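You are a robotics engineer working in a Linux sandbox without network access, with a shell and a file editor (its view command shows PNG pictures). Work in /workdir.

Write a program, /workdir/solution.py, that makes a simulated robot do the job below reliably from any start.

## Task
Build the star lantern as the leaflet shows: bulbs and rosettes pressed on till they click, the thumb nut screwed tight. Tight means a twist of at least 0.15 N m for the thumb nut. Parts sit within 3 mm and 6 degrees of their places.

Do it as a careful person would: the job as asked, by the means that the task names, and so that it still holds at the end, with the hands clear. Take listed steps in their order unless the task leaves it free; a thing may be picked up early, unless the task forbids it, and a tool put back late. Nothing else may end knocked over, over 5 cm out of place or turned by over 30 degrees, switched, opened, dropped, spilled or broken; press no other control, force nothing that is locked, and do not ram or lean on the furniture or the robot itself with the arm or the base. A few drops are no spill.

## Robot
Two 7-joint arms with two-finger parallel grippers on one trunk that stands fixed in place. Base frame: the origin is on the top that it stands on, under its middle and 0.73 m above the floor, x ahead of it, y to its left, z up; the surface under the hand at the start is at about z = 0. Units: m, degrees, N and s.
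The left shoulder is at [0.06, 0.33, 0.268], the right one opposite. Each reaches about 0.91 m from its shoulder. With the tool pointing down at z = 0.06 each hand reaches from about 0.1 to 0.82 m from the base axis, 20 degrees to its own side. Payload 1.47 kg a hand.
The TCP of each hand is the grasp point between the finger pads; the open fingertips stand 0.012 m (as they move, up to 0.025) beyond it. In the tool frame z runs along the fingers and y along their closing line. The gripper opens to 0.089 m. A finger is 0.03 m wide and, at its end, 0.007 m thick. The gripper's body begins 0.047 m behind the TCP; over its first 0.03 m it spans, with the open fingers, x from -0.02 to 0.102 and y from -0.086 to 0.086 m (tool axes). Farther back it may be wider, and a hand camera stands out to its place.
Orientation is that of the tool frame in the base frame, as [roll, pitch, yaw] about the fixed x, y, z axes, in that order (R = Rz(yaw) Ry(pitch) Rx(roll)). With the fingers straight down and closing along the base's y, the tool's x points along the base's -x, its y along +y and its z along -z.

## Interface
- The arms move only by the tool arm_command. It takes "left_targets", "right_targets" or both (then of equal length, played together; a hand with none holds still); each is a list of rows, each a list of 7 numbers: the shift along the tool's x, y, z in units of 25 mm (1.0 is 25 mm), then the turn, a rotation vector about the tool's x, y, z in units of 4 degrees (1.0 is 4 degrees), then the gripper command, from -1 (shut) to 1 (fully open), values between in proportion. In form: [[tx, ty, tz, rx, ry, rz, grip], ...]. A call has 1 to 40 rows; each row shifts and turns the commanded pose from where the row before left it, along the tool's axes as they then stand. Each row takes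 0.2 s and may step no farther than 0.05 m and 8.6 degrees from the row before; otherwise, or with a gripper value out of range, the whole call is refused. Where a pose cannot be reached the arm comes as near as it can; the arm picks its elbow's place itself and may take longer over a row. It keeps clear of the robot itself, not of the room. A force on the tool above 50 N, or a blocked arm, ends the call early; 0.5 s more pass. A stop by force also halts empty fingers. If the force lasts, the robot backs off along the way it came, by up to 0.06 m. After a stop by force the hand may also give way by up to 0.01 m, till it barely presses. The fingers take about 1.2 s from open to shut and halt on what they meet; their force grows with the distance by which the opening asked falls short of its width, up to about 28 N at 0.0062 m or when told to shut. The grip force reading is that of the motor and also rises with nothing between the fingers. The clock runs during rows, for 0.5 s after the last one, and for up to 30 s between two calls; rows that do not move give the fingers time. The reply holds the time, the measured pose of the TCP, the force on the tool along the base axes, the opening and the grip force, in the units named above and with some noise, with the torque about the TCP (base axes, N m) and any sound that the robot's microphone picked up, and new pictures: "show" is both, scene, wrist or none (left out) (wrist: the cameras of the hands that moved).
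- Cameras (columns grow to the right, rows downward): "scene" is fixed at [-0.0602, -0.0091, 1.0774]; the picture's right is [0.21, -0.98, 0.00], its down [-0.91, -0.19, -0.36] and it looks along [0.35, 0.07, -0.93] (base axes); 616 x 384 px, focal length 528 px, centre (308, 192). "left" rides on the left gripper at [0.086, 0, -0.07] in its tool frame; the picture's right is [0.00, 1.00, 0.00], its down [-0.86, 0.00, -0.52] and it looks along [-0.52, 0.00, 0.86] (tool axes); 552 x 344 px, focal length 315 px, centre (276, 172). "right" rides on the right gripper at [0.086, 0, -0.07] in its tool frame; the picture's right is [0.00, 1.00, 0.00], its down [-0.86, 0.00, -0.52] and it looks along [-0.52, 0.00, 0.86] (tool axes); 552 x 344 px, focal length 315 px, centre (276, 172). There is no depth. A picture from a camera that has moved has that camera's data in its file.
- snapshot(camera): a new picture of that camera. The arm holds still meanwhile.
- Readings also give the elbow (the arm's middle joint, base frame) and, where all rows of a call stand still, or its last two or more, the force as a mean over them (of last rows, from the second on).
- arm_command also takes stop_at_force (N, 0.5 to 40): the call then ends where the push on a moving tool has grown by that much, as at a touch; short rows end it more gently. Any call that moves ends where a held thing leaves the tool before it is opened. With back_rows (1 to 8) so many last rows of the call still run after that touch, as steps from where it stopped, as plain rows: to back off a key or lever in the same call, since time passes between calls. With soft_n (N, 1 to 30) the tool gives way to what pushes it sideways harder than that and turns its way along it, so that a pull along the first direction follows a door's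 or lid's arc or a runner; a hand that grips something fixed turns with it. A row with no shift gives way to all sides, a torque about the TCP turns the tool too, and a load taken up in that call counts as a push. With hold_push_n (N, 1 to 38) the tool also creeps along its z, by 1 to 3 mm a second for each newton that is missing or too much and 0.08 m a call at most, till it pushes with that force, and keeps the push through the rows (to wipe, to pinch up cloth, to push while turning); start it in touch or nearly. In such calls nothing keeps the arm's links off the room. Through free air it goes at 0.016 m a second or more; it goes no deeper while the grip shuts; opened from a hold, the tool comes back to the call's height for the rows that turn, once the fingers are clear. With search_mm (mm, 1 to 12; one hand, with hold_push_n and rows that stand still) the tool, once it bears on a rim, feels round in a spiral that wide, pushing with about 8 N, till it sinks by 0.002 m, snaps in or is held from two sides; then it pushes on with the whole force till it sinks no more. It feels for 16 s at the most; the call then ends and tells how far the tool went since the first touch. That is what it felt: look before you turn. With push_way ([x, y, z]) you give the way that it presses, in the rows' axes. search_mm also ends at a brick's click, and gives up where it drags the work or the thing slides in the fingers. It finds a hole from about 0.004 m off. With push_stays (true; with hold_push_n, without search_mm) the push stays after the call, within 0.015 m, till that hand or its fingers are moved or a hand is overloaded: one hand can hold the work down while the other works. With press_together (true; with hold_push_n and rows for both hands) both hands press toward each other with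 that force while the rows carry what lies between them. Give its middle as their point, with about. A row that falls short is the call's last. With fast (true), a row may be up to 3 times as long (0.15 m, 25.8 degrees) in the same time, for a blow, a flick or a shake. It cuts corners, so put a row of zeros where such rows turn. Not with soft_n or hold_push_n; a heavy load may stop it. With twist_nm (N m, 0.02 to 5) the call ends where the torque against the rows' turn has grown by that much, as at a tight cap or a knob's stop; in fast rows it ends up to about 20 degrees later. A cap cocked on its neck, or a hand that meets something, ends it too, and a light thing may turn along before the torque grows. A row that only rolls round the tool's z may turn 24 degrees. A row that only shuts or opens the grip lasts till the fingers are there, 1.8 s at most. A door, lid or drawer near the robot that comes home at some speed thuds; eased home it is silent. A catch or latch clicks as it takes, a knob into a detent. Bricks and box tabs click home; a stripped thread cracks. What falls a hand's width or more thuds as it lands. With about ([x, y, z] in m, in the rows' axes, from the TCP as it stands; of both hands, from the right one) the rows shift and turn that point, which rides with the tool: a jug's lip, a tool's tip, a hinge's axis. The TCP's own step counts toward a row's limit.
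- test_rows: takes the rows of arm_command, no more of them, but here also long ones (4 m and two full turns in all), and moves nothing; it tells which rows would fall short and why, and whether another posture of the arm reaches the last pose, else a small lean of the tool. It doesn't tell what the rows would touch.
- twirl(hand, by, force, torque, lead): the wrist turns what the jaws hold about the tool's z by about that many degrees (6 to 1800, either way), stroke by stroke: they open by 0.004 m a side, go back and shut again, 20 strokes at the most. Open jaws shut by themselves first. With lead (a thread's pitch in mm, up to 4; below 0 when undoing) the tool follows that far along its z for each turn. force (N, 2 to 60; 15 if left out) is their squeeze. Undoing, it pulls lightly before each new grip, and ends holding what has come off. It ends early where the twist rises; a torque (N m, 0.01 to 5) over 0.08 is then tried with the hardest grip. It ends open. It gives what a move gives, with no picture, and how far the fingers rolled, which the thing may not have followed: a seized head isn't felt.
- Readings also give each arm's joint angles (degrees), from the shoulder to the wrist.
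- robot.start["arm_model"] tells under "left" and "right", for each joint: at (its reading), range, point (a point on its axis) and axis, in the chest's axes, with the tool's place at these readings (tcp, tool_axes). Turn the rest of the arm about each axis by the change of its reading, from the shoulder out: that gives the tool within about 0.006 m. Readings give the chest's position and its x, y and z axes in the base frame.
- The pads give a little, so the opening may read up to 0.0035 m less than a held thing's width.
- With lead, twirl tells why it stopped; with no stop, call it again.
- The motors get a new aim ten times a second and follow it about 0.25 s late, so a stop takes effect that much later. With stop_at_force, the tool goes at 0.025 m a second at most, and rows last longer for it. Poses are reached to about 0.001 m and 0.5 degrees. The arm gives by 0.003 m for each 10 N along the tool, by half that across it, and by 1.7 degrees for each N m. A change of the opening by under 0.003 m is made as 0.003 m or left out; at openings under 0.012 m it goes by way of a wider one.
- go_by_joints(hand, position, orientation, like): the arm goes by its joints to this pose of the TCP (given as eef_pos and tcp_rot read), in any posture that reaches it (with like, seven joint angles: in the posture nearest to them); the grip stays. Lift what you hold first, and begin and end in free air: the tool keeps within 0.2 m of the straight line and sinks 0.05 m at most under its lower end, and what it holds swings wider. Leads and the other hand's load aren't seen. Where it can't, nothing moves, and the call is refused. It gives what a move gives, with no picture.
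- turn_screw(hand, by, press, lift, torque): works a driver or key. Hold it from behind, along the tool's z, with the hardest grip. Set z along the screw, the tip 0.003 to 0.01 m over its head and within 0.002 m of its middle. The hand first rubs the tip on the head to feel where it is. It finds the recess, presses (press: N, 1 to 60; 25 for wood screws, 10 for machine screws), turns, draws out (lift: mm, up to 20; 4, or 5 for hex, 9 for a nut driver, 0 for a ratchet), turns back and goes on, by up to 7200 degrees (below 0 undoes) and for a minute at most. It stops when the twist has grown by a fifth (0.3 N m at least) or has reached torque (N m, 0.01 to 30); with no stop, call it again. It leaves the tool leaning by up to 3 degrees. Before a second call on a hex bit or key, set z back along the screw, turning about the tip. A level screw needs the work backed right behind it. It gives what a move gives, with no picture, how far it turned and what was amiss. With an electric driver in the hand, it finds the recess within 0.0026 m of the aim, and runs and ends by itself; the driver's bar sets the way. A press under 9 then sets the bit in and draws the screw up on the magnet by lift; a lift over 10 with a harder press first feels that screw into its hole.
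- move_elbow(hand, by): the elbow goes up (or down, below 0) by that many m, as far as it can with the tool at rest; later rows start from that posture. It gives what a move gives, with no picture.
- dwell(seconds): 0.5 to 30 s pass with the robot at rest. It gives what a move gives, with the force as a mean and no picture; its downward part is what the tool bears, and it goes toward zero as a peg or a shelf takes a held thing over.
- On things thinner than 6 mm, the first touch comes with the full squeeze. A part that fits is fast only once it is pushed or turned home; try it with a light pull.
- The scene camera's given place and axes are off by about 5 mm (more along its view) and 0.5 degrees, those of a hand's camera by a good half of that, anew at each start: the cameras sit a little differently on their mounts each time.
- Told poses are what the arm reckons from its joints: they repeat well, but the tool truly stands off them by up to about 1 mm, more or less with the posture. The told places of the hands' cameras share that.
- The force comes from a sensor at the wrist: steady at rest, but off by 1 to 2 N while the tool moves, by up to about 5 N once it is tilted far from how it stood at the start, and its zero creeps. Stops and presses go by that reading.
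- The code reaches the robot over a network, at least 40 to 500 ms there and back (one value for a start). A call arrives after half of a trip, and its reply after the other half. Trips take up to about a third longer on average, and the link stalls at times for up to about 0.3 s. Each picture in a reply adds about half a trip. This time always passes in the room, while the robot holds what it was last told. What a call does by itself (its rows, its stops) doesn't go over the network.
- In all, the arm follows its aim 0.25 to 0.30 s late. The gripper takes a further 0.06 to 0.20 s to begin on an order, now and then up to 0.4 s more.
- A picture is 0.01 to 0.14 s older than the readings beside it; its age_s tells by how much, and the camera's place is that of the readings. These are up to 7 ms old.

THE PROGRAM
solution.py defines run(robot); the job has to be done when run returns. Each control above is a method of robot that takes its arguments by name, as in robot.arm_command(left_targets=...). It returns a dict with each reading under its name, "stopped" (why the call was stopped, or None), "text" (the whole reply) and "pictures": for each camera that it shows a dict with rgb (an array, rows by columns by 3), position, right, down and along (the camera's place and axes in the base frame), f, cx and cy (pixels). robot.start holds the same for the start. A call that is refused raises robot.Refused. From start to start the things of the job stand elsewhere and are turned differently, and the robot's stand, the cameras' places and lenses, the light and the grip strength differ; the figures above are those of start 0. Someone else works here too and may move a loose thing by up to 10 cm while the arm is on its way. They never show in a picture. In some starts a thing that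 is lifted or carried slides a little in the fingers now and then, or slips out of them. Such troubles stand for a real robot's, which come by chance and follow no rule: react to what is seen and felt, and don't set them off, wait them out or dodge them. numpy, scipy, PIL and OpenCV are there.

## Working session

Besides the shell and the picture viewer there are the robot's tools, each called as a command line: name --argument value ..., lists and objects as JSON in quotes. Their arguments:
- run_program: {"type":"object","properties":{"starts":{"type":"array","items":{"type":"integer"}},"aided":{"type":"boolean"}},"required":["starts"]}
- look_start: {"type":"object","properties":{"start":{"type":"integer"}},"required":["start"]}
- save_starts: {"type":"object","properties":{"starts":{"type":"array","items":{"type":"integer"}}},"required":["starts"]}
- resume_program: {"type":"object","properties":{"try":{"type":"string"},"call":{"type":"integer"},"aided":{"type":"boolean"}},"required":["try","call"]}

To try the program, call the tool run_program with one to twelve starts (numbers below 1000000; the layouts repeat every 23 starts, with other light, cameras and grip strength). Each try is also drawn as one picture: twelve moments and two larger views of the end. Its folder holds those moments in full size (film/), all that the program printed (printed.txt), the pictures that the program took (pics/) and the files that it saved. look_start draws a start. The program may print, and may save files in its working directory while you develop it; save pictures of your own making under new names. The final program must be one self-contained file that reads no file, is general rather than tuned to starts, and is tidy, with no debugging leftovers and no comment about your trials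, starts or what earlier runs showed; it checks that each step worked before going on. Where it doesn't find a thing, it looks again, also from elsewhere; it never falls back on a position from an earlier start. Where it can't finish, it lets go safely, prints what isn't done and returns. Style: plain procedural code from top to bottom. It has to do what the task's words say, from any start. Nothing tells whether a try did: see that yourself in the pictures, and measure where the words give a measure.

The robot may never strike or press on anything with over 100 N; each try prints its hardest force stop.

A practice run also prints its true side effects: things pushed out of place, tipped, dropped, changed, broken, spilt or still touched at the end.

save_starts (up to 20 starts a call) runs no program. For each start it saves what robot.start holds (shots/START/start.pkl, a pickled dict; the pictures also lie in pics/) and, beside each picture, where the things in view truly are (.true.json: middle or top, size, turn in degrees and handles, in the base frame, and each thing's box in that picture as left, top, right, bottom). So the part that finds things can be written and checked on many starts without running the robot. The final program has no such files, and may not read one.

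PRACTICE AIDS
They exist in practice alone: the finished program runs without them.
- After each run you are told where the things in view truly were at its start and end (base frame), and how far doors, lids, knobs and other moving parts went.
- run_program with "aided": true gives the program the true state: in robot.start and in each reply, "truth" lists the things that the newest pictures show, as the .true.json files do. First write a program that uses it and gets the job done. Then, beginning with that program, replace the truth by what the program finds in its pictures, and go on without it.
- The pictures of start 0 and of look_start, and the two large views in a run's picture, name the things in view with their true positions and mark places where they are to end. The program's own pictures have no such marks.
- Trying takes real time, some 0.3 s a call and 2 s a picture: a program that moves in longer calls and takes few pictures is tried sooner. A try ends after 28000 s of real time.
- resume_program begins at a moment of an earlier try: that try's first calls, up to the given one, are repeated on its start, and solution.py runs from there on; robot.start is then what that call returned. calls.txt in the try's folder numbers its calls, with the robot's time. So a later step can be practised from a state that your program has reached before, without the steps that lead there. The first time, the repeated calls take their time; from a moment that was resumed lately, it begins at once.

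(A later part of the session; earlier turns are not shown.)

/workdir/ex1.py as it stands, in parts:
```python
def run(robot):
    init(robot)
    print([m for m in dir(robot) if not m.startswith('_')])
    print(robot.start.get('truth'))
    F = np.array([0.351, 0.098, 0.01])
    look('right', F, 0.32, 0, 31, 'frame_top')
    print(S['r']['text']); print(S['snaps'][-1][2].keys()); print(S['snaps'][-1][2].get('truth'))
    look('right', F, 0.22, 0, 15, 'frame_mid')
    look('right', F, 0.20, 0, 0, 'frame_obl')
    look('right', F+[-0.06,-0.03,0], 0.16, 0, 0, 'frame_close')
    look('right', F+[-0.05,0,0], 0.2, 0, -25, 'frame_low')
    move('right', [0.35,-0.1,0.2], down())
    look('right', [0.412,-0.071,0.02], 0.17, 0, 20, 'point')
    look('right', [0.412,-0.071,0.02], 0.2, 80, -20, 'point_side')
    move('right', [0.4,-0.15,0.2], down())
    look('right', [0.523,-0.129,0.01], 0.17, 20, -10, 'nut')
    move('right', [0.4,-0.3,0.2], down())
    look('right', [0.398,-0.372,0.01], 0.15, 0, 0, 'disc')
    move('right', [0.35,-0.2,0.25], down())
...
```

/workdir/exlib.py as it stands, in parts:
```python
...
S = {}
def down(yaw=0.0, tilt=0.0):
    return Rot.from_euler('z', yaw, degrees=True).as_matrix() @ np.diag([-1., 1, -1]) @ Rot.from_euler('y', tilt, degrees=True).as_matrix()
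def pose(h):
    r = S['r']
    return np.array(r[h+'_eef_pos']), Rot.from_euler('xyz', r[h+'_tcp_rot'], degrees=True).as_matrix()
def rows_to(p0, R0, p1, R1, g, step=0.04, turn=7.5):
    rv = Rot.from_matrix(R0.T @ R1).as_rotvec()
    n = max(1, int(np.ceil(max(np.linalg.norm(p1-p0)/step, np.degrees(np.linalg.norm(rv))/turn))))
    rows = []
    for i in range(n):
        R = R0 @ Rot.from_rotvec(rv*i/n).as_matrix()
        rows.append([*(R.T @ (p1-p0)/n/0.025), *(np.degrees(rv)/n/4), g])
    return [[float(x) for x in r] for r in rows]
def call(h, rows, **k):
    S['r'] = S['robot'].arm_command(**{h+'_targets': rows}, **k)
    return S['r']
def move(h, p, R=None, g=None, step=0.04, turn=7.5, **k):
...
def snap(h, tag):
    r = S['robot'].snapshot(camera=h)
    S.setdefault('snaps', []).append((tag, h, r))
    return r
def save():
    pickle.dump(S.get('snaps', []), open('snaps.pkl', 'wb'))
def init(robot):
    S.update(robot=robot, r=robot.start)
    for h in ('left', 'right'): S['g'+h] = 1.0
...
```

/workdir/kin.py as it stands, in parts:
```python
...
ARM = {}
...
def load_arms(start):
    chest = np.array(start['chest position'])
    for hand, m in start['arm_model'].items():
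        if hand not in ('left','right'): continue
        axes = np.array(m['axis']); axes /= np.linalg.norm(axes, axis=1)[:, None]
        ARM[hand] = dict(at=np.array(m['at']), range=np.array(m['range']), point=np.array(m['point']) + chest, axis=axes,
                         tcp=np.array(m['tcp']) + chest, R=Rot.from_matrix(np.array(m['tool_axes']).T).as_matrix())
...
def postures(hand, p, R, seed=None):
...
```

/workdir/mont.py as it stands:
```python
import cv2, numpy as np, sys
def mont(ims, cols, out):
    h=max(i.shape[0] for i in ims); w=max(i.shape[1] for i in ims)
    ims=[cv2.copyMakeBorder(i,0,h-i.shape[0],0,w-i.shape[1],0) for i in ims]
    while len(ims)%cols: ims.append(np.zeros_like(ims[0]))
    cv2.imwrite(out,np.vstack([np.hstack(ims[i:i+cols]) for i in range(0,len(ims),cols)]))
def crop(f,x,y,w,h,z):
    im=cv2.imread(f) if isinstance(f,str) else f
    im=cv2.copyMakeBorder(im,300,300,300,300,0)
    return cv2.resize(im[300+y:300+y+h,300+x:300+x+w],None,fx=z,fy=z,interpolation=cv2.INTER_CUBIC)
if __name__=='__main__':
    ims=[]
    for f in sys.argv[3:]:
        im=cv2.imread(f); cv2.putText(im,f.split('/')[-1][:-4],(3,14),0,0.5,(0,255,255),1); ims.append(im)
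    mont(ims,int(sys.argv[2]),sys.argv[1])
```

```bash
cd /workdir
python3 - <<'E'
import json
for s in (7,23):
  for c in ('scene','left','right'):
    for t in json.load(open(f'shots/{s}/pics/000_{c}.true.json'))['things']:
        if t['name'] not in ('rosette','star point','plug-in bulb','centre disc','lantern frame'): print(t)
E
cat > ex3.py <<'E'
CMD={}
def jgo(h,p,R):
    q,ok=postures(h,p,R)
    try:
        r=S['r']=S['robot'].go_by_joints(hand=h,position=[float(x) for x in p],orientation=Rot.from_matrix(R).as_euler('xyz',degrees=True).tolist(),like=q[0].tolist())
    except S['robot'].Refused as e:
        print('refused',h,p,e); return
    CMD[h]=(np.array(p),R)
    if r['stopped'] or np.abs(q[0]-r[h+'_joint angles']).max()>8: print('jgo',h,ok,np.round(q[0]),r[h+'_joint angles'],r['stopped'])
def line(h,p,R):
    p=np.array(p); p0,R0=CMD[h]; d=p-p0; L=np.linalg.norm(d)
    pm=p-d/L*0.0025
    call(h,rows_to(p0,R0,pm,R,S['g'+h],0.03)+rows_to(pm,R,p,R,S['g'+h])); CMD[h]=(p,R)
    return np.round(1000*(pose(h)[0]-p),1), np.round(np.degrees(Rot.from_matrix(R.T@pose(h)[1]).as_rotvec()),1)
def view(h,cam,yaw,tilt,tag):
    R=down(yaw,tilt); jgo(h,np.array(cam)-R@[0.086,0,-0.07],R)
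    snap(h,tag)['reading']={k:v for k,v in S['r'].items() if k not in('pictures','text')}
def park(h):
    s=1 if h=='left' else -1
    jgo(h,[0.27,s*0.55,0.38],down(180+s*46))
def run(robot):
    init(robot); load_arms(robot.start)
    F=[t for t in robot.start['truth'] if t['name']=='lantern frame'][0]['centre']; F=np.array([F[0],F[1],0.01])
    for h in ARM:
        move(h,[*pose(h)[0][:2],0.38],g=-0.8)
    park('left'); park('right')
    out=[]
    for h in ARM:
        s=1 if h=='left' else -1
        view(h,[0.36,s*0.46,0.5],180+s*25,20,'survey')
        view(h,[0.52,s*0.27,0.5],180,31,'survey')
        view(h,[0.44,s*0.02,0.5],180-s*20,31,'survey')
        view(h,[0.22,s*0.06,0.5],180-s*30,22,'survey')
        az=np.degrees(np.arctan2(F[1]-s*0.33,F[0]-0.06))
        for yaw,tilt,d in ((az+180+s*130,25,0.3),(az+180+s*50,5,0.27),(az+180,25,0.28),(az+180-s*60,5,0.27),(az+180-s*130,0,0.22)):
            view(h,F-d*down(yaw,tilt)@[-0.42,0,0.907],yaw,tilt,'frame')
        R=CMD[h][1]
        for dp in ([0,0,0.1],[-0.04,0.02,0.1],[-0.04,0.02,0.095],[-0.0395,0.0203,0.09],[0,0,0.2]):
            out.append(line(h,F+dp,R))
        park(h)
    open('fine.txt','w').write('\n'.join(map(str,out)))
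    save()
E
sed -i 's/^    print(h, .t., r\[.time.\]/    if S.get("verbose"): print(h, "t", r["time"]/' exlib.py; cat exlib.py kin.py ex3.py > solution.py; df -h . | tail -1
```

```text
{'name': 'thumb nut', 'centre': [0.558, -0.302, 0.012], 'size': [0.027, 0.027, 0.023], 'yaw': -51.0, 'tilt': 0, 'foot_top_z': [0.0, 0.023], 'box': [450, 236, 463, 248]}
{'name': 'lantern leaflet', 'centre': [0.565, 0.016, 0.133], 'size': [0.42, 0.193, 0.265], 'yaw': -88.0, 'tilt': 0, 'foot_top_z': [0.0, 0.265], 'box': [328, 106, 466, 236]}
{'name': 'thumb nut', 'centre': [0.558, -0.302, 0.012], 'size': [0.027, 0.027, 0.023], 'yaw': -51.0, 'tilt': 0, 'foot_top_z': [0.0, 0.023]}
{'name': 'lantern leaflet', 'centre': [0.565, 0.016, 0.133], 'size': [0.42, 0.193, 0.265], 'yaw': -88.0, 'tilt': 0, 'foot_top_z': [0.0, 0.265], 'box': [0, 113, 322, 344]}
{'name': 'thumb nut', 'centre': [0.558, -0.302, 0.012], 'size': [0.027, 0.027, 0.023], 'yaw': -51.0, 'tilt': 0, 'foot_top_z': [0.0, 0.023], 'box': [130, 174, 153, 196]}
{'name': 'lantern leaflet', 'centre': [0.565, 0.016, 0.133], 'size': [0.42, 0.193, 0.265], 'yaw': -88.0, 'tilt': 0, 'foot_top_z': [0.0, 0.265], 'box': [179, 126, 552, 344]}
{'name': 'thumb nut', 'centre': [0.523, -0.129, 0.012], 'size': [0.027, 0.027, 0.023], 'yaw': 2.0, 'tilt': 0, 'foot_top_z': [0.0, 0.023]}
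{'name': 'lantern leaflet', 'centre': [0.587, 0.145, 0.133], 'size': [0.42, 0.193, 0.265], 'yaw': -83.0, 'tilt': 0, 'foot_top_z': [0.0, 0.265], 'box': [316, 160, 385, 218]}
{'name': 'upper pole', 'centre': [0.333, 0.629, 0.063], 'size': [0.025, 0.025, 0.127], 'yaw': -83.0, 'tilt': 0, 'foot_top_z': [0.0, 0.127]}
{'name': 'lower pole', 'centre': [0.244, 0.619, 0.042], 'size': [0.025, 0.025, 0.084], 'yaw': -83.0, 'tilt': 0, 'foot_top_z': [0.0, 0.084], 'box': [265, 186, 269, 200]}
{'name': 'sachet stand leaflet', 'centre': [0.508, 0.831, 0.133], 'size': [0.42, 0.193, 0.265], 'yaw': -83.0, 'tilt': 0, 'foot_top_z': [0.0, 0.265], 'box': [276, 153, 321, 196]}
{'name': 'stand foot', 'centre': [0.246, 0.77, 0.021], 'size': [0.14, 0.14, 0.042], 'yaw': -83.0, 'tilt': 0, 'foot_top_z': [0.0, 0.042], 'box': [260, 189, 271, 197]}
{'name': 'thumb nut', 'centre': [0.523, -0.129, 0.012], 'size': [0.027, 0.027, 0.023], 'yaw': 2.0, 'tilt': 0, 'foot_top_z': [0.0, 0.023]}
{'name': 'lantern leaflet', 'centre': [0.587, 0.145, 0.133], 'size': [0.42, 0.193, 0.265], 'yaw': -83.0, 'tilt': 0, 'foot_top_z': [0.0, 0.265], 'box': [0, 125, 191, 344]}
{'name': 'upper pole', 'centre': [0.333, 0.629, 0.063], 'size': [0.025, 0.025, 0.127], 'yaw': -83.0, 'tilt': 0, 'foot_top_z': [0.0, 0.127], 'box': [378, 0, 445, 33]}
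{'name': 'lower pole', 'centre': [0.244, 0.619, 0.042], 'size': [0.025, 0.025, 0.084], 'yaw': -83.0, 'tilt': 0, 'foot_top_z': [0.0, 0.084]}
{'name': 'sachet stand leaflet', 'centre': [0.508, 0.831, 0.133], 'size': [0.42, 0.193, 0.265], 'yaw': -83.0, 'tilt': 0, 'foot_top_z': [0.0, 0.265], 'box': [357, 83, 552, 344]}
{'name': 'stand foot', 'centre': [0.246, 0.77, 0.021], 'size': [0.14, 0.14, 0.042], 'yaw': -83.0, 'tilt': 0, 'foot_top_z': [0.0, 0.042]}
{'name': 'thumb nut', 'centre': [0.523, -0.129, 0.012], 'size': [0.027, 0.027, 0.023], 'yaw': 2.0, 'tilt': 0, 'foot_top_z': [0.0, 0.023], 'box': [68, 134, 105, 166]}
{'name': 'lantern leaflet', 'centre': [0.587, 0.145, 0.133], 'size': [0.42, 0.193, 0.265], 'yaw': -83.0, 'tilt': 0, 'foot_top_z': [0.0, 0.265], 'box': [123, 95, 552, 344]}
{'name': 'upper pole', 'centre': [0.333, 0.629, 0.063], 'size': [0.025, 0.025, 0.127], 'yaw': -83.0, 'tilt': 0, 'foot_top_z': [0.0, 0.127]}
{'name': 'lower pole', 'centre': [0.244, 0.619, 0.042], 'size': [0.025, 0.025, 0.084], 'yaw': -83.0, 'tilt': 0, 'foot_top_z': [0.0, 0.084]}
{'name': 'sachet stand leaflet', 'centre': [0.508, 0.831, 0.133], 'size': [0.42, 0.193, 0.265], 'yaw': -83.0, 'tilt': 0, 'foot_top_z': [0.0, 0.265]}
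{'name': 'stand foot', 'centre': [0.246, 0.77, 0.021], 'size': [0.14, 0.14, 0.042], 'yaw': -83.0, 'tilt': 0, 'foot_top_z': [0.0, 0.042]}
/dev/vda        252G  1.5G   80G   2% /
```

run_program --starts '[0,1]' --aided true

```text
start 0: the program ran to its end; ended at 72 s after 52 calls; force stops 0; side effects: none; picture: runs/005_start0/film.png
truly, at the start (base frame, m): lantern frame middle [0.35, 0.098, 0.029], turned -84.0 degrees; star point middle [0.383, -0.225, 0.019], turned 2.0 degrees; star point middle [0.132, -0.033, 0.019], turned -92.0 degrees; star point middle [0.273, -0.361, 0.019], turned -167.0 degrees; star point middle [0.412, -0.071, 0.019], turned 8.0 degrees; star point middle [0.166, -0.156, 0.019], turned -110.0 degrees; centre disc middle [0.398, -0.372, 0.006], turned 48.0 degrees; rosette middle [0.234, 0.292, 0.009], turned -133.0 degrees; plug-in bulb middle [0.216, 0.229, 0.007], turned 48.0 degrees; rosette middle [0.514, 0.468, 0.009], turned -152.0 degrees; plug-in bulb middle [0.126, 0.199, 0.007], turned 57.0 degrees; rosette middle [0.38, 0.469, 0.009], turned -144.0 degrees; plug-in bulb middle [0.429, 0.358, 0.007], turned 37.0 degrees; rosette middle [0.088, 0.13, 0.009], turned -43.0 degrees; plug-in bulb middle [0.39, 0.319, 0.007], turned -23.0 degrees; rosette middle [0.438, 0.268, 0.009], turned -88.0 degrees
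truly, at the end (base frame, m): lantern frame middle [0.35, 0.098, 0.029], turned -84.0 degrees; star point middle [0.383, -0.225, 0.019], turned 2.0 degrees; star point middle [0.132, -0.033, 0.019], turned -92.0 degrees; star point middle [0.273, -0.361, 0.019], turned -167.0 degrees; star point middle [0.412, -0.071, 0.019], turned 8.0 degrees; star point middle [0.166, -0.156, 0.019], turned -110.0 degrees; centre disc middle [0.398, -0.372, 0.006], turned 48.0 degrees; plug-in bulb middle [0.213, 0.441, 0.007], turned -107.0 degrees; rosette middle [0.234, 0.292, 0.009], turned -133.0 degrees; plug-in bulb middle [0.216, 0.229, 0.007], turned 48.0 degrees; rosette middle [0.514, 0.468, 0.009], turned -152.0 degrees; plug-in bulb middle [0.126, 0.199, 0.007], turned 57.0 degrees; rosette middle [0.38, 0.469, 0.009], turned -144.0 degrees; plug-in bulb middle [0.429, 0.358, 0.007], turned 37.0 degrees; rosette middle [0.088, 0.13, 0.009], turned -43.0 degrees; plug-in bulb middle [0.39, 0.319, 0.007], turned -23.0 degrees

start 1: the program ran to its end; ended at 76 s after 52 calls; force stops 0; side effects: none; picture: runs/005_start1/film.png
truly, at the start (base frame, m): lantern frame middle [0.272, 0.054, 0.029], turned 176.0 degrees; star point middle [0.285, -0.182, 0.019], turned -167.0 degrees; star point middle [0.267, -0.282, 0.019], turned 18.0 degrees; star point middle [0.384, -0.414, 0.019], turned 16.0 degrees; star point middle [0.394, -0.173, 0.019], turned 82.0 degrees; star point middle [0.559, -0.329, 0.019], turned -152.0 degrees; centre disc middle [0.227, -0.408, 0.006], turned -76.0 degrees; plug-in bulb middle [0.235, 0.303, 0.007], turned 176.0 degrees; rosette middle [0.306, 0.299, 0.009], turned 98.0 degrees; plug-in bulb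 middle [0.338, 0.357, 0.007], turned 131.0 degrees; rosette middle [0.09, 0.23, 0.009], turned 75.0 degrees; plug-in bulb middle [0.419, 0.3, 0.007], turned 76.0 degrees; rosette middle [0.448, 0.173, 0.009], turned 41.0 degrees; plug-in bulb middle [0.478, 0.413, 0.007], turned 174.0 degrees; rosette middle [0.59, 0.286, 0.009], turned 123.0 degrees; rosette middle [0.485, 0.347, 0.009], turned 44.0 degrees
truly, at the end (base frame, m): lantern frame middle [0.272, 0.054, 0.029], turned 176.0 degrees; star point middle [0.285, -0.182, 0.019], turned -167.0 degrees; star point middle [0.267, -0.282, 0.019], turned 18.0 degrees; star point middle [0.384, -0.414, 0.019], turned 16.0 degrees; star point middle [0.394, -0.173, 0.019], turned 82.0 degrees; star point middle [0.559, -0.329, 0.019], turned -152.0 degrees; centre disc middle [0.227, -0.408, 0.006], turned -76.0 degrees; plug-in bulb middle [0.235, 0.303, 0.007], turned 176.0 degrees; rosette middle [0.306, 0.299, 0.009], turned 98.0 degrees; plug-in bulb middle [0.338, 0.357, 0.007], turned 131.0 degrees; rosette middle [0.09, 0.23, 0.009], turned 75.0 degrees; plug-in bulb middle [0.419, 0.3, 0.007], turned 76.0 degrees; rosette middle [0.448, 0.173, 0.009], turned 41.0 degrees; plug-in bulb middle [0.478, 0.413, 0.007], turned 174.0 degrees; rosette middle [0.59, 0.286, 0.009], turned 123.0 degrees; rosette middle [0.485, 0.347, 0.009], turned 44.0 degrees
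```

```bash
cd /workdir; cat runs/005_start0/fine.txt; echo; cat runs/005_start1/fine.txt; python3 -c "
import pickle,cv2
from mont import *
S=pickle.load(open('runs/005_start0/snaps.pkl','rb'))
mont([r['pictures'][h]['rgb'][...,::-1].copy() for t,h,r in S if t=='survey']+[S[8][2]['pictures']['left']['rgb'][...,::-1]],3,'v/a.png')
"
```

```text
(array([-0.1,  0.1,  0.2]), array([-0.1,  0.1, -0.2]))
(array([-0.4, -0. , -0.4]), array([-0.1,  0.1, -0.2]))
(array([-0.2, -0.2,  0.2]), array([-0.1,  0.2, -0.2]))
(array([-0.4, -0.3,  0.1]), array([-0.1,  0.2, -0.2]))
(array([-0.1, -0.8,  0.5]), array([-0.1,  0.1, -0.2]))
(array([-0.3, -0.1,  0.3]), array([-0. ,  0.2,  0.1]))
(array([ 0. , -0.1,  0. ]), array([-0. ,  0.2,  0.1]))
(array([ 0.4, -0. ,  0. ]), array([-0.1,  0.2,  0.1]))
(array([ 0. , -0.2,  0. ]), array([-0. ,  0.2,  0.1]))
(array([ 0.6, -0.1, -0.1]), array([-0.1,  0.2,  0.1]))
(array([ 0.2,  0.6, -0.1]), array([-0. , -0.1, -0.1]))
(array([ 0. , -0.6,  0.3]), array([ 0.1, -0.2, -0.1]))
(array([-0.5,  0.5, -0.5]), array([-0. , -0.1, -0.1]))
(array([-0.4,  0.3,  0. ]), array([-0. , -0.1, -0.1]))
(array([ 0.2,  0.2, -0.2]), array([-0. , -0.1, -0.1]))
(array([ 0.6,  0. , -0.5]), array([ 0.1, -0. , -0.2]))
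(array([-0.2,  0.5, -0.5]), array([ 0.1, -0. , -0.2]))
(array([ 0.1,  0.3, -0.2]), array([ 0.2,  0.1, -0.2]))
(array([0.9, 0. , 0.2]), array([ 0.1, -0. , -0.2]))
(array([0.6, 0. , 0.2]), array([ 0.1, -0. , -0.1]))
```

View /workdir/v/a.png

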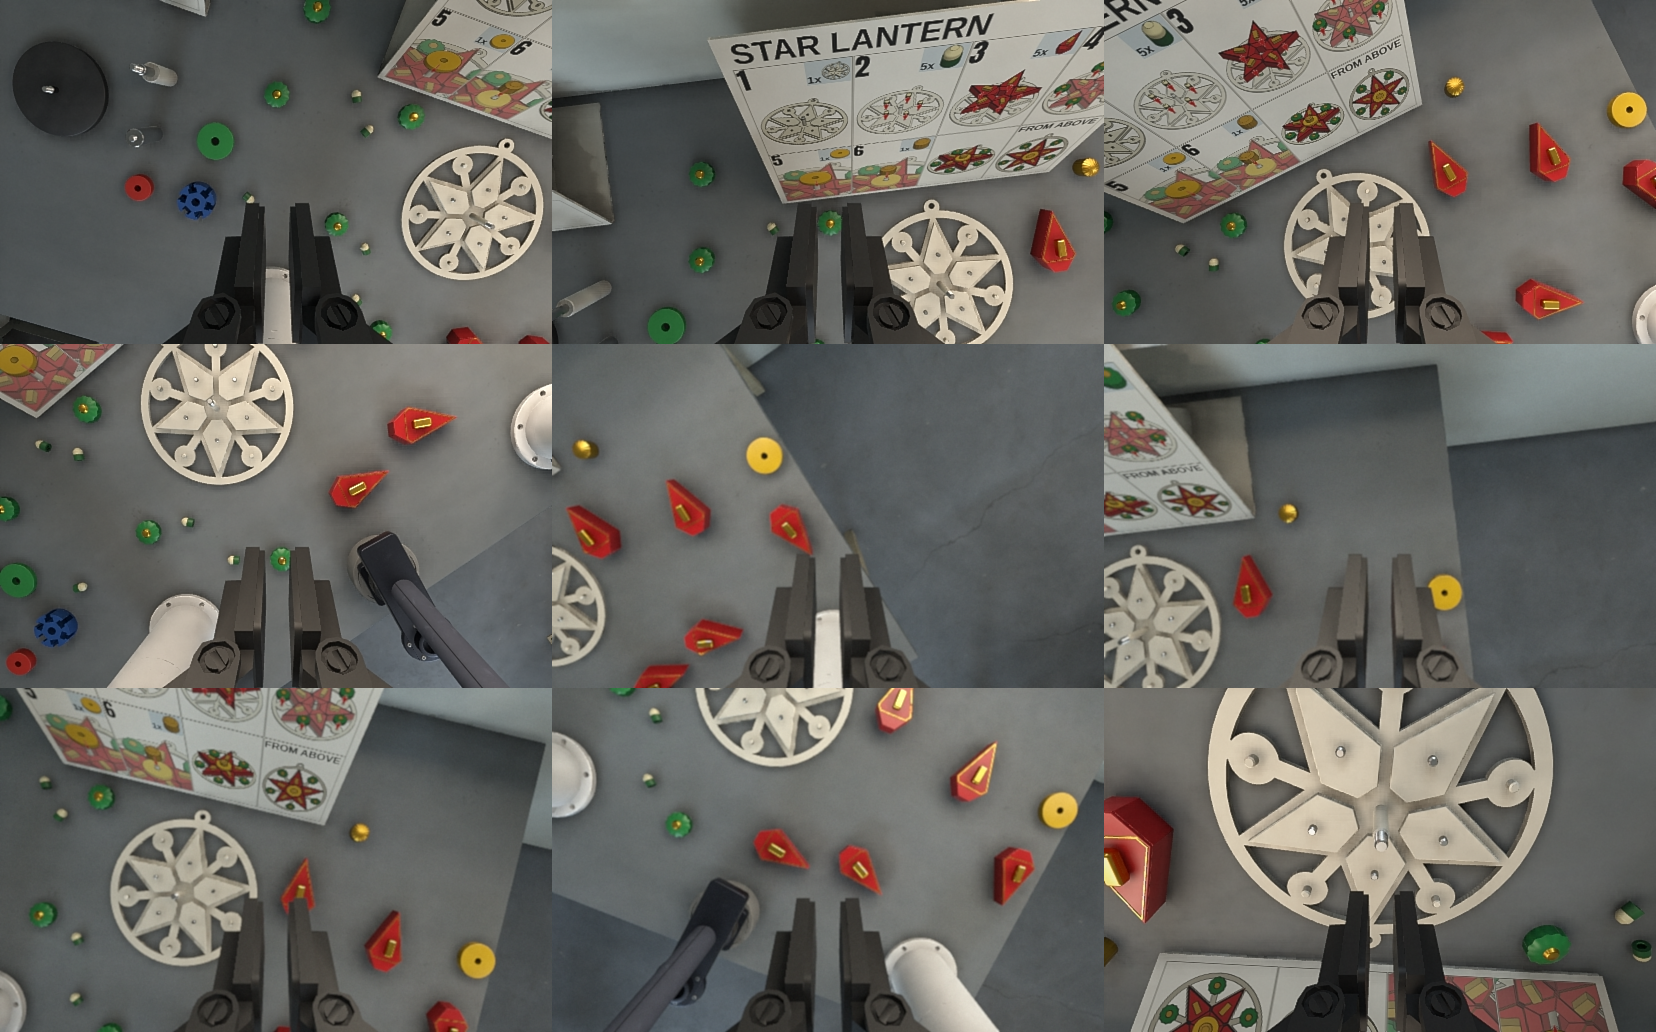

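```bash
cd /workdir; cat > t2.py <<'E'
import pickle,cv2,numpy as np
from scipy.spatial.transform import Rotation as Rot
from mont import *
np.set_printoptions(precision=2,suppress=True)
for s in (0,1):
    S=pickle.load(open(f'runs/005_start{s}/snaps.pkl','rb'))
    for hh in ('left','right'):
        X=[]
        for t,h,r in S:
            if h!=hh: continue
            c=r['pictures'][h]; rd=r['reading']; R=Rot.from_euler('xyz',rd[h+'_tcp_rot'],degrees=True).as_matrix()
            M=np.array([c['right'],c['down'],c['along']])
            X.append([*(1000*R.T@(c['position']-rd[h+'_eef_pos'])),*(100*(M@R)[2]),100*(M@R)[0][0],c['f']])
        print(s,hh,np.mean(X,0),np.std(X,0))
S=pickle.load(open(f'runs/005_start0/snaps.pkl','rb'))
c=S[6][2]['pictures']['left'];M=np.array([c['right'],c['down'],c['along']])
a=np.radians(6); u,v=np.meshgrid(np.arange(-.13,.14,.00025),np.arange(.125,-.125,-.00025))
P=np.stack([.341+u*np.cos(a)-v*np.sin(a),.097+u*np.sin(a)+v*np.cos(a),0*u+.006],-1)
V=(P-c['position'])@M.T
im=cv2.remap(c['rgb'][...,::-1].copy(),(c['cx']-.5+c['f']*V[...,0]/V[...,2]).astype('f4'),(c['cy']-.5+c['f']*V[...,1]/V[...,2]).astype('f4'),cv2.INTER_CUBIC)
for x in range(0,1080,40):
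    for y in range(20,1000,40): cv2.circle(im,(x,y),1 if (x,y)!=(520,500) else 3,(0,0,255),-1)
cv2.imwrite('v/a.png',im)
E
python3 t2.py
```

```text
0 left [ 86.63  -0.03 -71.02 -51.78   0.06  85.55   0.04 315.1 ] [0.23 0.17 0.42 0.18 0.1  0.11 0.08 0.  ]
0 right [ 86.07  -0.71 -69.26 -51.77   0.02  85.56  -0.01 315.1 ] [0.14 0.15 0.19 0.09 0.08 0.05 0.11 0.  ]
1 left [ 86.76   0.03 -71.08 -51.69   0.08  85.6    0.13 315.1 ] [0.22 0.28 0.24 0.2  0.13 0.12 0.08 0.  ]
1 right [ 85.99  -0.72 -69.28 -51.59  -0.05  85.67   0.02 315.1 ] [0.37 0.25 0.25 0.23 0.23 0.13 0.13 0.  ]
```

View /workdir/v/a.png

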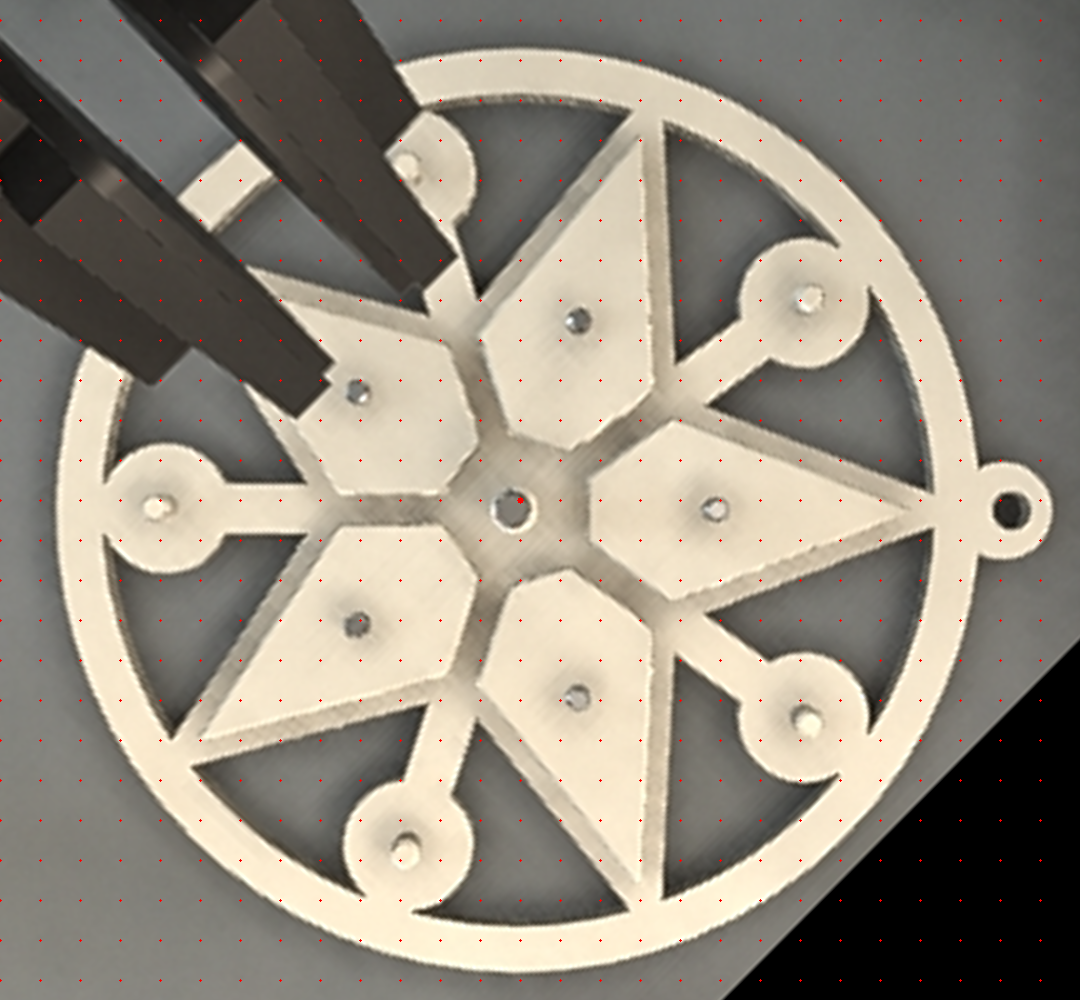

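```bash
cd /workdir; cat > t3.py <<'E'
import pickle,cv2,numpy as np,sys
from scipy.spatial.transform import Rotation as Rot
from scipy.optimize import least_squares
from scipy.ndimage import map_coordinates
from mont import *
np.set_printoptions(precision=2,suppress=True,linewidth=200)
def mkview(h,c):
    return dict(hand=h,p=c['position'],M=Rot.from_matrix(np.array([c['right'],c['down'],c['along']])).as_matrix(),f=c['f'],c=np.array([c['cx']-.5,c['cy']-.5]),rgb=c['rgb'],grey=cv2.GaussianBlur(c['rgb'].astype('f4').mean(2),(0,0),.7))
def cam(v,c): return v['p']+c[:3]@v['M'], Rot.from_rotvec(c[3:6]).as_matrix()@v['M']
def proj(v,c,P):
    p,M=cam(v,c); x=(P-p)@M.T; u=x[...,:2]/x[...,2:]
    if len(c)>6: u=u*(1+c[6]+c[7]*(u**2).sum(-1,keepdims=True))
    return v['f']*u+v['c']
def pol(a): a=np.radians(a); return np.stack([np.cos(a),np.sin(a)],-1)
def model(g):
    ro,ri,rp,pr,sw,tip,sh=g
    P=[];N=[]
    n=pol(np.arange(8,65,2.)); P.append(ro*n);N.append(n)
    n=pol(np.r_[7:28:2.,45:66:2.]); P.append(ri*n);N.append(-n)
    n=pol(36+np.r_[55:146:10.,-145:-54:10.]); P.append(rp*pol(36)+pr*n);N.append(n)
    for s in (1,-1):
        r=np.arange(.058,.0701,.003)[:,None]; P.append(r*pol(36)+s*sw*pol(126));N.append(0*r+s*pol(126))
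        a,b=sh*pol(s*36),np.array([tip,0]); t=np.linspace(.2,.8,14)[:,None]; d=(b-a)/np.linalg.norm(b-a); P.append(a+t*(b-a));N.append(0*t+s*np.array([-d[1],d[0]]))
    P=np.vstack(P);N=np.vstack(N); P=np.c_[P,0*P[:,0]];N=np.c_[N,0*N[:,0]]
    R=Rot.from_euler('z',np.arange(5)[:,None]*72,degrees=True).as_matrix()
    return np.vstack([P@r.T for r in R]),np.vstack([N@r.T for r in R])
def place(F,P): return P@Rot.from_rotvec([0,0,F[3]]).as_matrix().T+F[:3]
def edges(v,c,F,g,reach):
    P,N=model(g); W=place(F,P); Nw=place(F,N)-F[:3]
    u=proj(v,c,W); t=proj(v,c,W+1e-4*np.cross([0,0,1],Nw))-u; n=t[:,::-1]*[1,-1]; n/=np.linalg.norm(n,axis=1)[:,None]
    n*=np.sign(((proj(v,c,W+1e-4*Nw)-u)*n).sum(1))[:,None]
    wall=((proj(v,c,W-[0,0,.006])-u)*n).sum(1)
    s=np.arange(-reach-1,reach+1.01,.5); X=u[:,None]+s[:,None]*n[:,None]
    I=map_coordinates(v['grey'],[X[...,1],X[...,0]],order=3,cval=np.nan); D=I[:,:-2]-I[:,2:]
    ok=np.isfinite(D).all(1); D=np.nan_to_num(D); k=np.clip(D.argmax(1),1,D.shape[1]-2); i=np.arange(len(k))
    a,b,cc=D[i,k-1],D[i,k],D[i,k+1]; off=s[k+1]+.25*(a-cc)/np.minimum(a-2*b+cc,-1e-6)
    ok&=(b>8)&(b>=a)&(b>=cc)&((wall<0.3)|(wall>3.5))&~((u[:,1]>195)&(np.abs(u[:,0]-276)<45+(u[:,1]-195)*.55))
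    return np.flatnonzero(ok),(u+off[:,None]*n)[ok],n[ok]
G=np.array([.115,.103,.088,.016,.006,.110,.048])
def bundle(V,F,free):
    x=np.r_[F,np.zeros(8),G,0.]; idx=np.array(free)
    for reach in (10,5,3,2):
        E=[edges(v,x[4:12],x[:4],x[12:19],reach) for v in V]
        def res(y,split=False):
            z=x.copy(); z[idx]=y; W=place(z[:4],model(z[12:19])[0])
            r=[((proj(v,z[4:12],W[i])-u)*n).sum(1)+z[19]*1000 for v,(i,u,n) in zip(V,E)]
            return r if split else np.concatenate(r)
        x[idx]=least_squares(res,x[idx],loss='cauchy',f_scale=reach/6,x_scale=1e-3).x
    return x,[1.48*np.median(np.abs(r)) for r in res(x[idx],True)]
if __name__=='__main__':
  OUT={}
  for s in (0,1):
    S=pickle.load(open(f'runs/005_start{s}/snaps.pkl','rb'))
    T=[t for t in S[5][2]['truth'] if t['name']=='lantern frame'][0]; a=np.radians(T['yaw']+90)
    F=np.array([T['centre'][0]-.009*np.cos(a),T['centre'][1]-.009*np.sin(a),.006,a])
    for hh in ('left','right'):
        V=[mkview(h,r['pictures'][h]) for t,h,r in S if h==hh and t=='frame']
        for free in (list(range(10))+[19],list(range(10))+list(range(13,20)),list(range(12))+list(range(13,20))):
            x,r=bundle(V,F,free)
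            print(s,hh,'F',1000*(x[:4]-F),'cal',1000*x[4:12],'g',1000*x[12:],np.array(r))
            OUT.setdefault((s,hh),x)
  pickle.dump(OUT,open('cal.pkl','wb'))
E
python3 t3.py
```

```text
0 left F [  0.21  -0.94  -0.52 -11.97] cal [ 0.07  0.    0.95  1.51  5.6  -9.27  0.    0.  ] g [115.   103.    88.    16.     6.   110.    48.     0.29] [0.43 0.34 0.34 0.27 0.37]
0 left F [  0.17  -0.91  -0.42 -12.2 ] cal [ 0.19  0.06  1.07  1.44  5.91 -9.36  0.    0.  ] g [115.   103.93  88.07  16.02   6.11 113.87  48.46   0.1 ] [0.15 0.19 0.19 0.15 0.15]
0 left F [  0.16  -0.91  -0.6  -11.91] cal [ 0.21 -0.34  1.84  2.61  5.96 -9.06  0.2  -8.38] g [115.   103.75  87.94  16.08   6.19 113.97  48.47   0.02] [0.12 0.17 0.19 0.15 0.13]
0 right F [-0.38  0.18  0.59 -7.38] cal [ 0.97 -1.98 -3.11  3.22  0.51 -2.19  0.    0.  ] g [115.   103.    88.    16.     6.   110.    48.     0.45] [0.48 0.34 0.23 0.19 0.32]
0 right F [-0.41  0.19  0.86 -8.32] cal [ 1.   -1.52 -2.82  1.82  0.81 -3.17  0.    0.  ] g [115.   103.62  88.    16.17   6.3  114.29  48.54   0.1 ] [0.17 0.14 0.11 0.18 0.1 ]
0 right F [-0.42  0.19  0.87 -8.5 ] cal [ 1.01 -1.59 -2.32  2.17  0.89 -3.34 -2.4  -1.95] g [115.   103.76  88.04  16.09   6.21 114.1   48.46   0.21] [0.18 0.15 0.12 0.18 0.1 ]
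1 left F [ 0.36  0.61 -0.17 -3.34] cal [-0.52 -2.02  2.52 -2.02  1.48 -2.61  0.    0.  ] g [115.   103.    88.    16.     6.   110.    48.     0.12] [0.19 0.33 0.39 0.23 0.28]
1 left F [ 0.36  0.6  -0.2  -3.24] cal [-0.56 -2.01  2.65 -2.05  1.33 -2.54  0.    0.  ] g [115.   103.88  88.03  16.03   6.11 113.9   48.51  -0.  ] [0.1  0.12 0.16 0.12 0.1 ]
1 left F [ 0.37  0.6  -0.15 -3.45] cal [-0.56 -1.88  2.34 -2.46  1.35 -2.73  0.22  3.28] g [115.   103.91  88.06  16.02   6.1  113.9   48.53   0.01] [0.09 0.12 0.16 0.12 0.1 ]
1 right F [ 0.4   0.1  -0.36 -5.25] cal [ 2.43  0.84  1.1  -1.15  1.57  0.56  0.    0.  ] g [115.   103.    88.    16.     6.   110.    48.     0.45] [0.31 0.32 0.36 0.29 0.58]
1 right F [ 0.4   0.05 -0.41 -4.28] cal [ 2.23  0.56  1.29 -0.39  0.79  1.16  0.    0.  ] g [115.   104.08  88.13  15.96   6.05 113.81  48.36   0.29] [0.12 0.24 0.16 0.11 0.11]
1 right F [ 0.41  0.04 -0.27 -4.73] cal [ 2.23  0.96  0.22 -1.7   0.86  0.7   2.01  8.74] g [115.   104.09  88.18  15.98   6.08 113.9   48.45   0.25] [0.12 0.19 0.14 0.11 0.1 ]
```

```bash
cd /workdir
cat > t4.py <<'E'
from t3 import *
C=pickle.load(open('cal.pkl','rb'))
S=pickle.load(open('runs/003_start0/snaps.pkl','rb'))
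D={t:mkview(h,r['pictures'][h]) for t,h,r in S}
G[:]=[.115,.104,.088,.016,.006,.114,.0483]
def ring(c,r,z): return np.c_[np.array(c)+r*pol(np.arange(0,361,15.)),np.full(25,z)]
ims=[]
for t,box in (('frame_low',(170,95,210,185)),('frame_close',(225,80,210,255))):
    v=D[t]; x=C[(0,'right')].copy()
    for reach in (5,2):
        i,u,n=edges(v,x[4:12],x[:4],G,reach)
        x[:4]=least_squares(lambda F:((proj(v,x[4:12],place(F,model(G)[0][i]))-u)*n).sum(1),x[:4],loss='cauchy',f_scale=.3,x_scale=1e-3).x
    print(1000*(x[:4]-C[(0,'right')][:4]))
    Z=4; im=crop(v['rgb'][...,::-1].copy(),*box,Z)
    L=[ring([0,0],.004,0),ring([0,0],.004,.052)]
    for k in range(5):
        L+=[ring(.048*pol(72*k),.0025,z) for z in (.005,.011)]+[ring(.088*pol(72*k+36),.003,z) for z in (0,.008)]
        if k in(2,4):L.append(np.array([[.018,.0075,.005],[.038,.022,.005],[.096,0,.005],[.038,-.022,.005],[.018,-.0075,.005],[.018,.0075,.005]])@Rot.from_euler('z',72*k,degrees=True).as_matrix().T)
    for l in L:
        u=(proj(v,x[4:12],place(x[:4],l))-box[:2]+.5)*Z-.5
        cv2.polylines(im,[np.round(u*16).astype('i4')],False,(0,0,255),1,cv2.LINE_AA,4)
    ims.append(im)
mont(ims,2,'v/a.png')
E
python3 t4.py
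```

```text
[-0.64  0.05 -0.23  0.64]
[-0.52 -0.12 -0.46  0.07]
```

View /workdir/v/a.png

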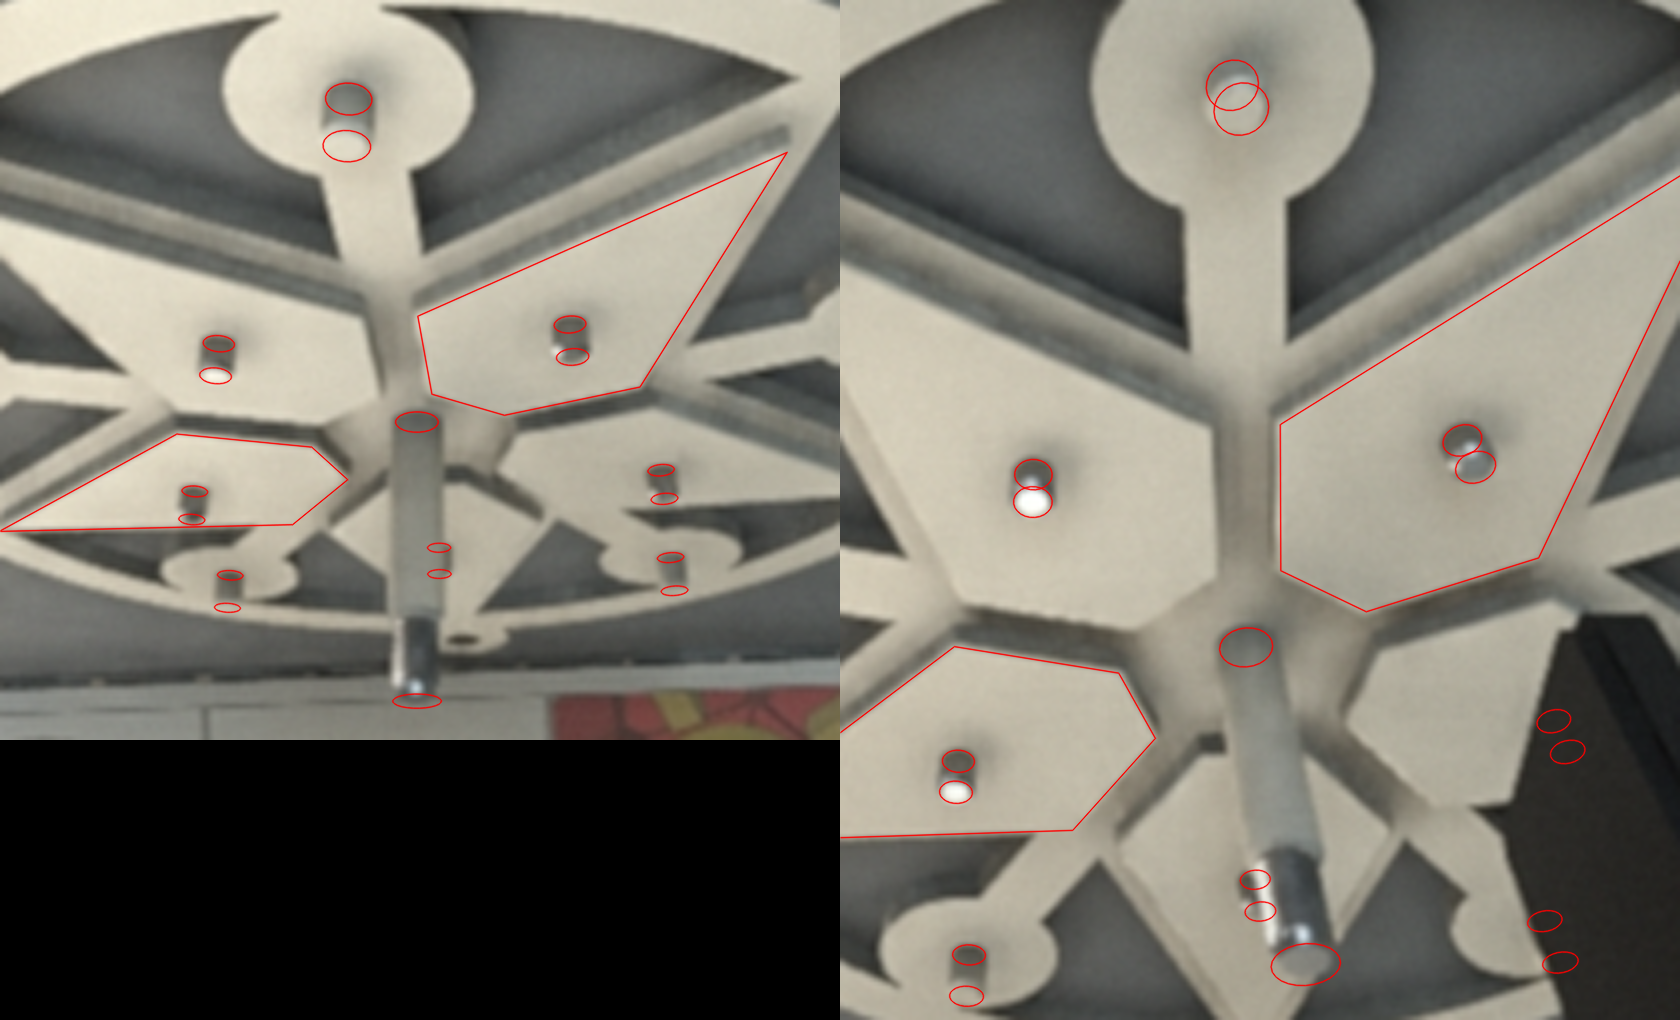

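```bash
cd /workdir
cat > t5.py <<'E'
from t3 import *
C=pickle.load(open('cal.pkl','rb'))
S=pickle.load(open('runs/003_start0/snaps.pkl','rb'))
D={t:mkview(h,r['pictures'][h]) for t,h,r in S}
def ring(r,z,n=24): return np.c_[r*pol(np.linspace(0,360,n+1)),np.full(n+1,z)]/1000
def poly(p,z): p=np.array(p); p=np.vstack([p,p[::-1]*[1,-1],p[:1]]); return np.c_[p,np.full(len(p),z)]/1000
kite=[(15-61,10),(38.5-61,26.5),(46,0.3)]
point=[poly(kite,0),poly(kite,26),poly([(-19,5),(5,5)],26),poly([(-19,5),(5,5)],38.5)]
bulb=[ring(r,z-9)[:,[2,1,0]]+[0,0,.007] for r,z in((3.3,0),(7,0),(7,10),(6.5,13.5),(2,18))]
ros=[ring(18.5,0,12),ring(18.5,9,12),ring(6,13),ring(4,17)]
J=[('point',point,(.412,-.071,8)),('point_side',point,(.412,-.071,8)),('frame_low',point,(.412,-.071,8)),('nut',[ring(13.3,0),ring(13.3,20),ring(4,23)],(.523,-.129,0)),('disc',[ring(27,0),ring(27,12),ring(5.3,12)],(.398,-.372,0)),('bulb',bulb,(.39,.319,-23)),('bulb2',bulb,(.39,.319,-23)),('ros',ros,(.38,.469,-144))]
ims=[]
for t,L,(x,y,a) in J:
    v=D[t]; c=C[(0,v['hand'])]; F=np.array([x,y,c[2]-.006,np.radians(a)])
    U=[proj(v,c[4:12],place(F,l)) for l in L]; A=np.vstack(U); m=(A.max(0)+A.min(0))/2; w=int(np.ptp(A,axis=0).max()*1.15); o=(m-w/2).astype(int); Z=410/w
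    im=crop((255*(v['rgb'][...,::-1]/255.)**.7).astype('u1'),*o,w,w,Z)
    for u in U: cv2.polylines(im,[np.round(((u-o+.5)*Z-.5)*16).astype('i4')],False,(255,255,0),1,cv2.LINE_AA,4)
    ims.append(im)
mont(ims,4,'v/a.png')
E
python3 t5.py
```

```text
(no output)
```

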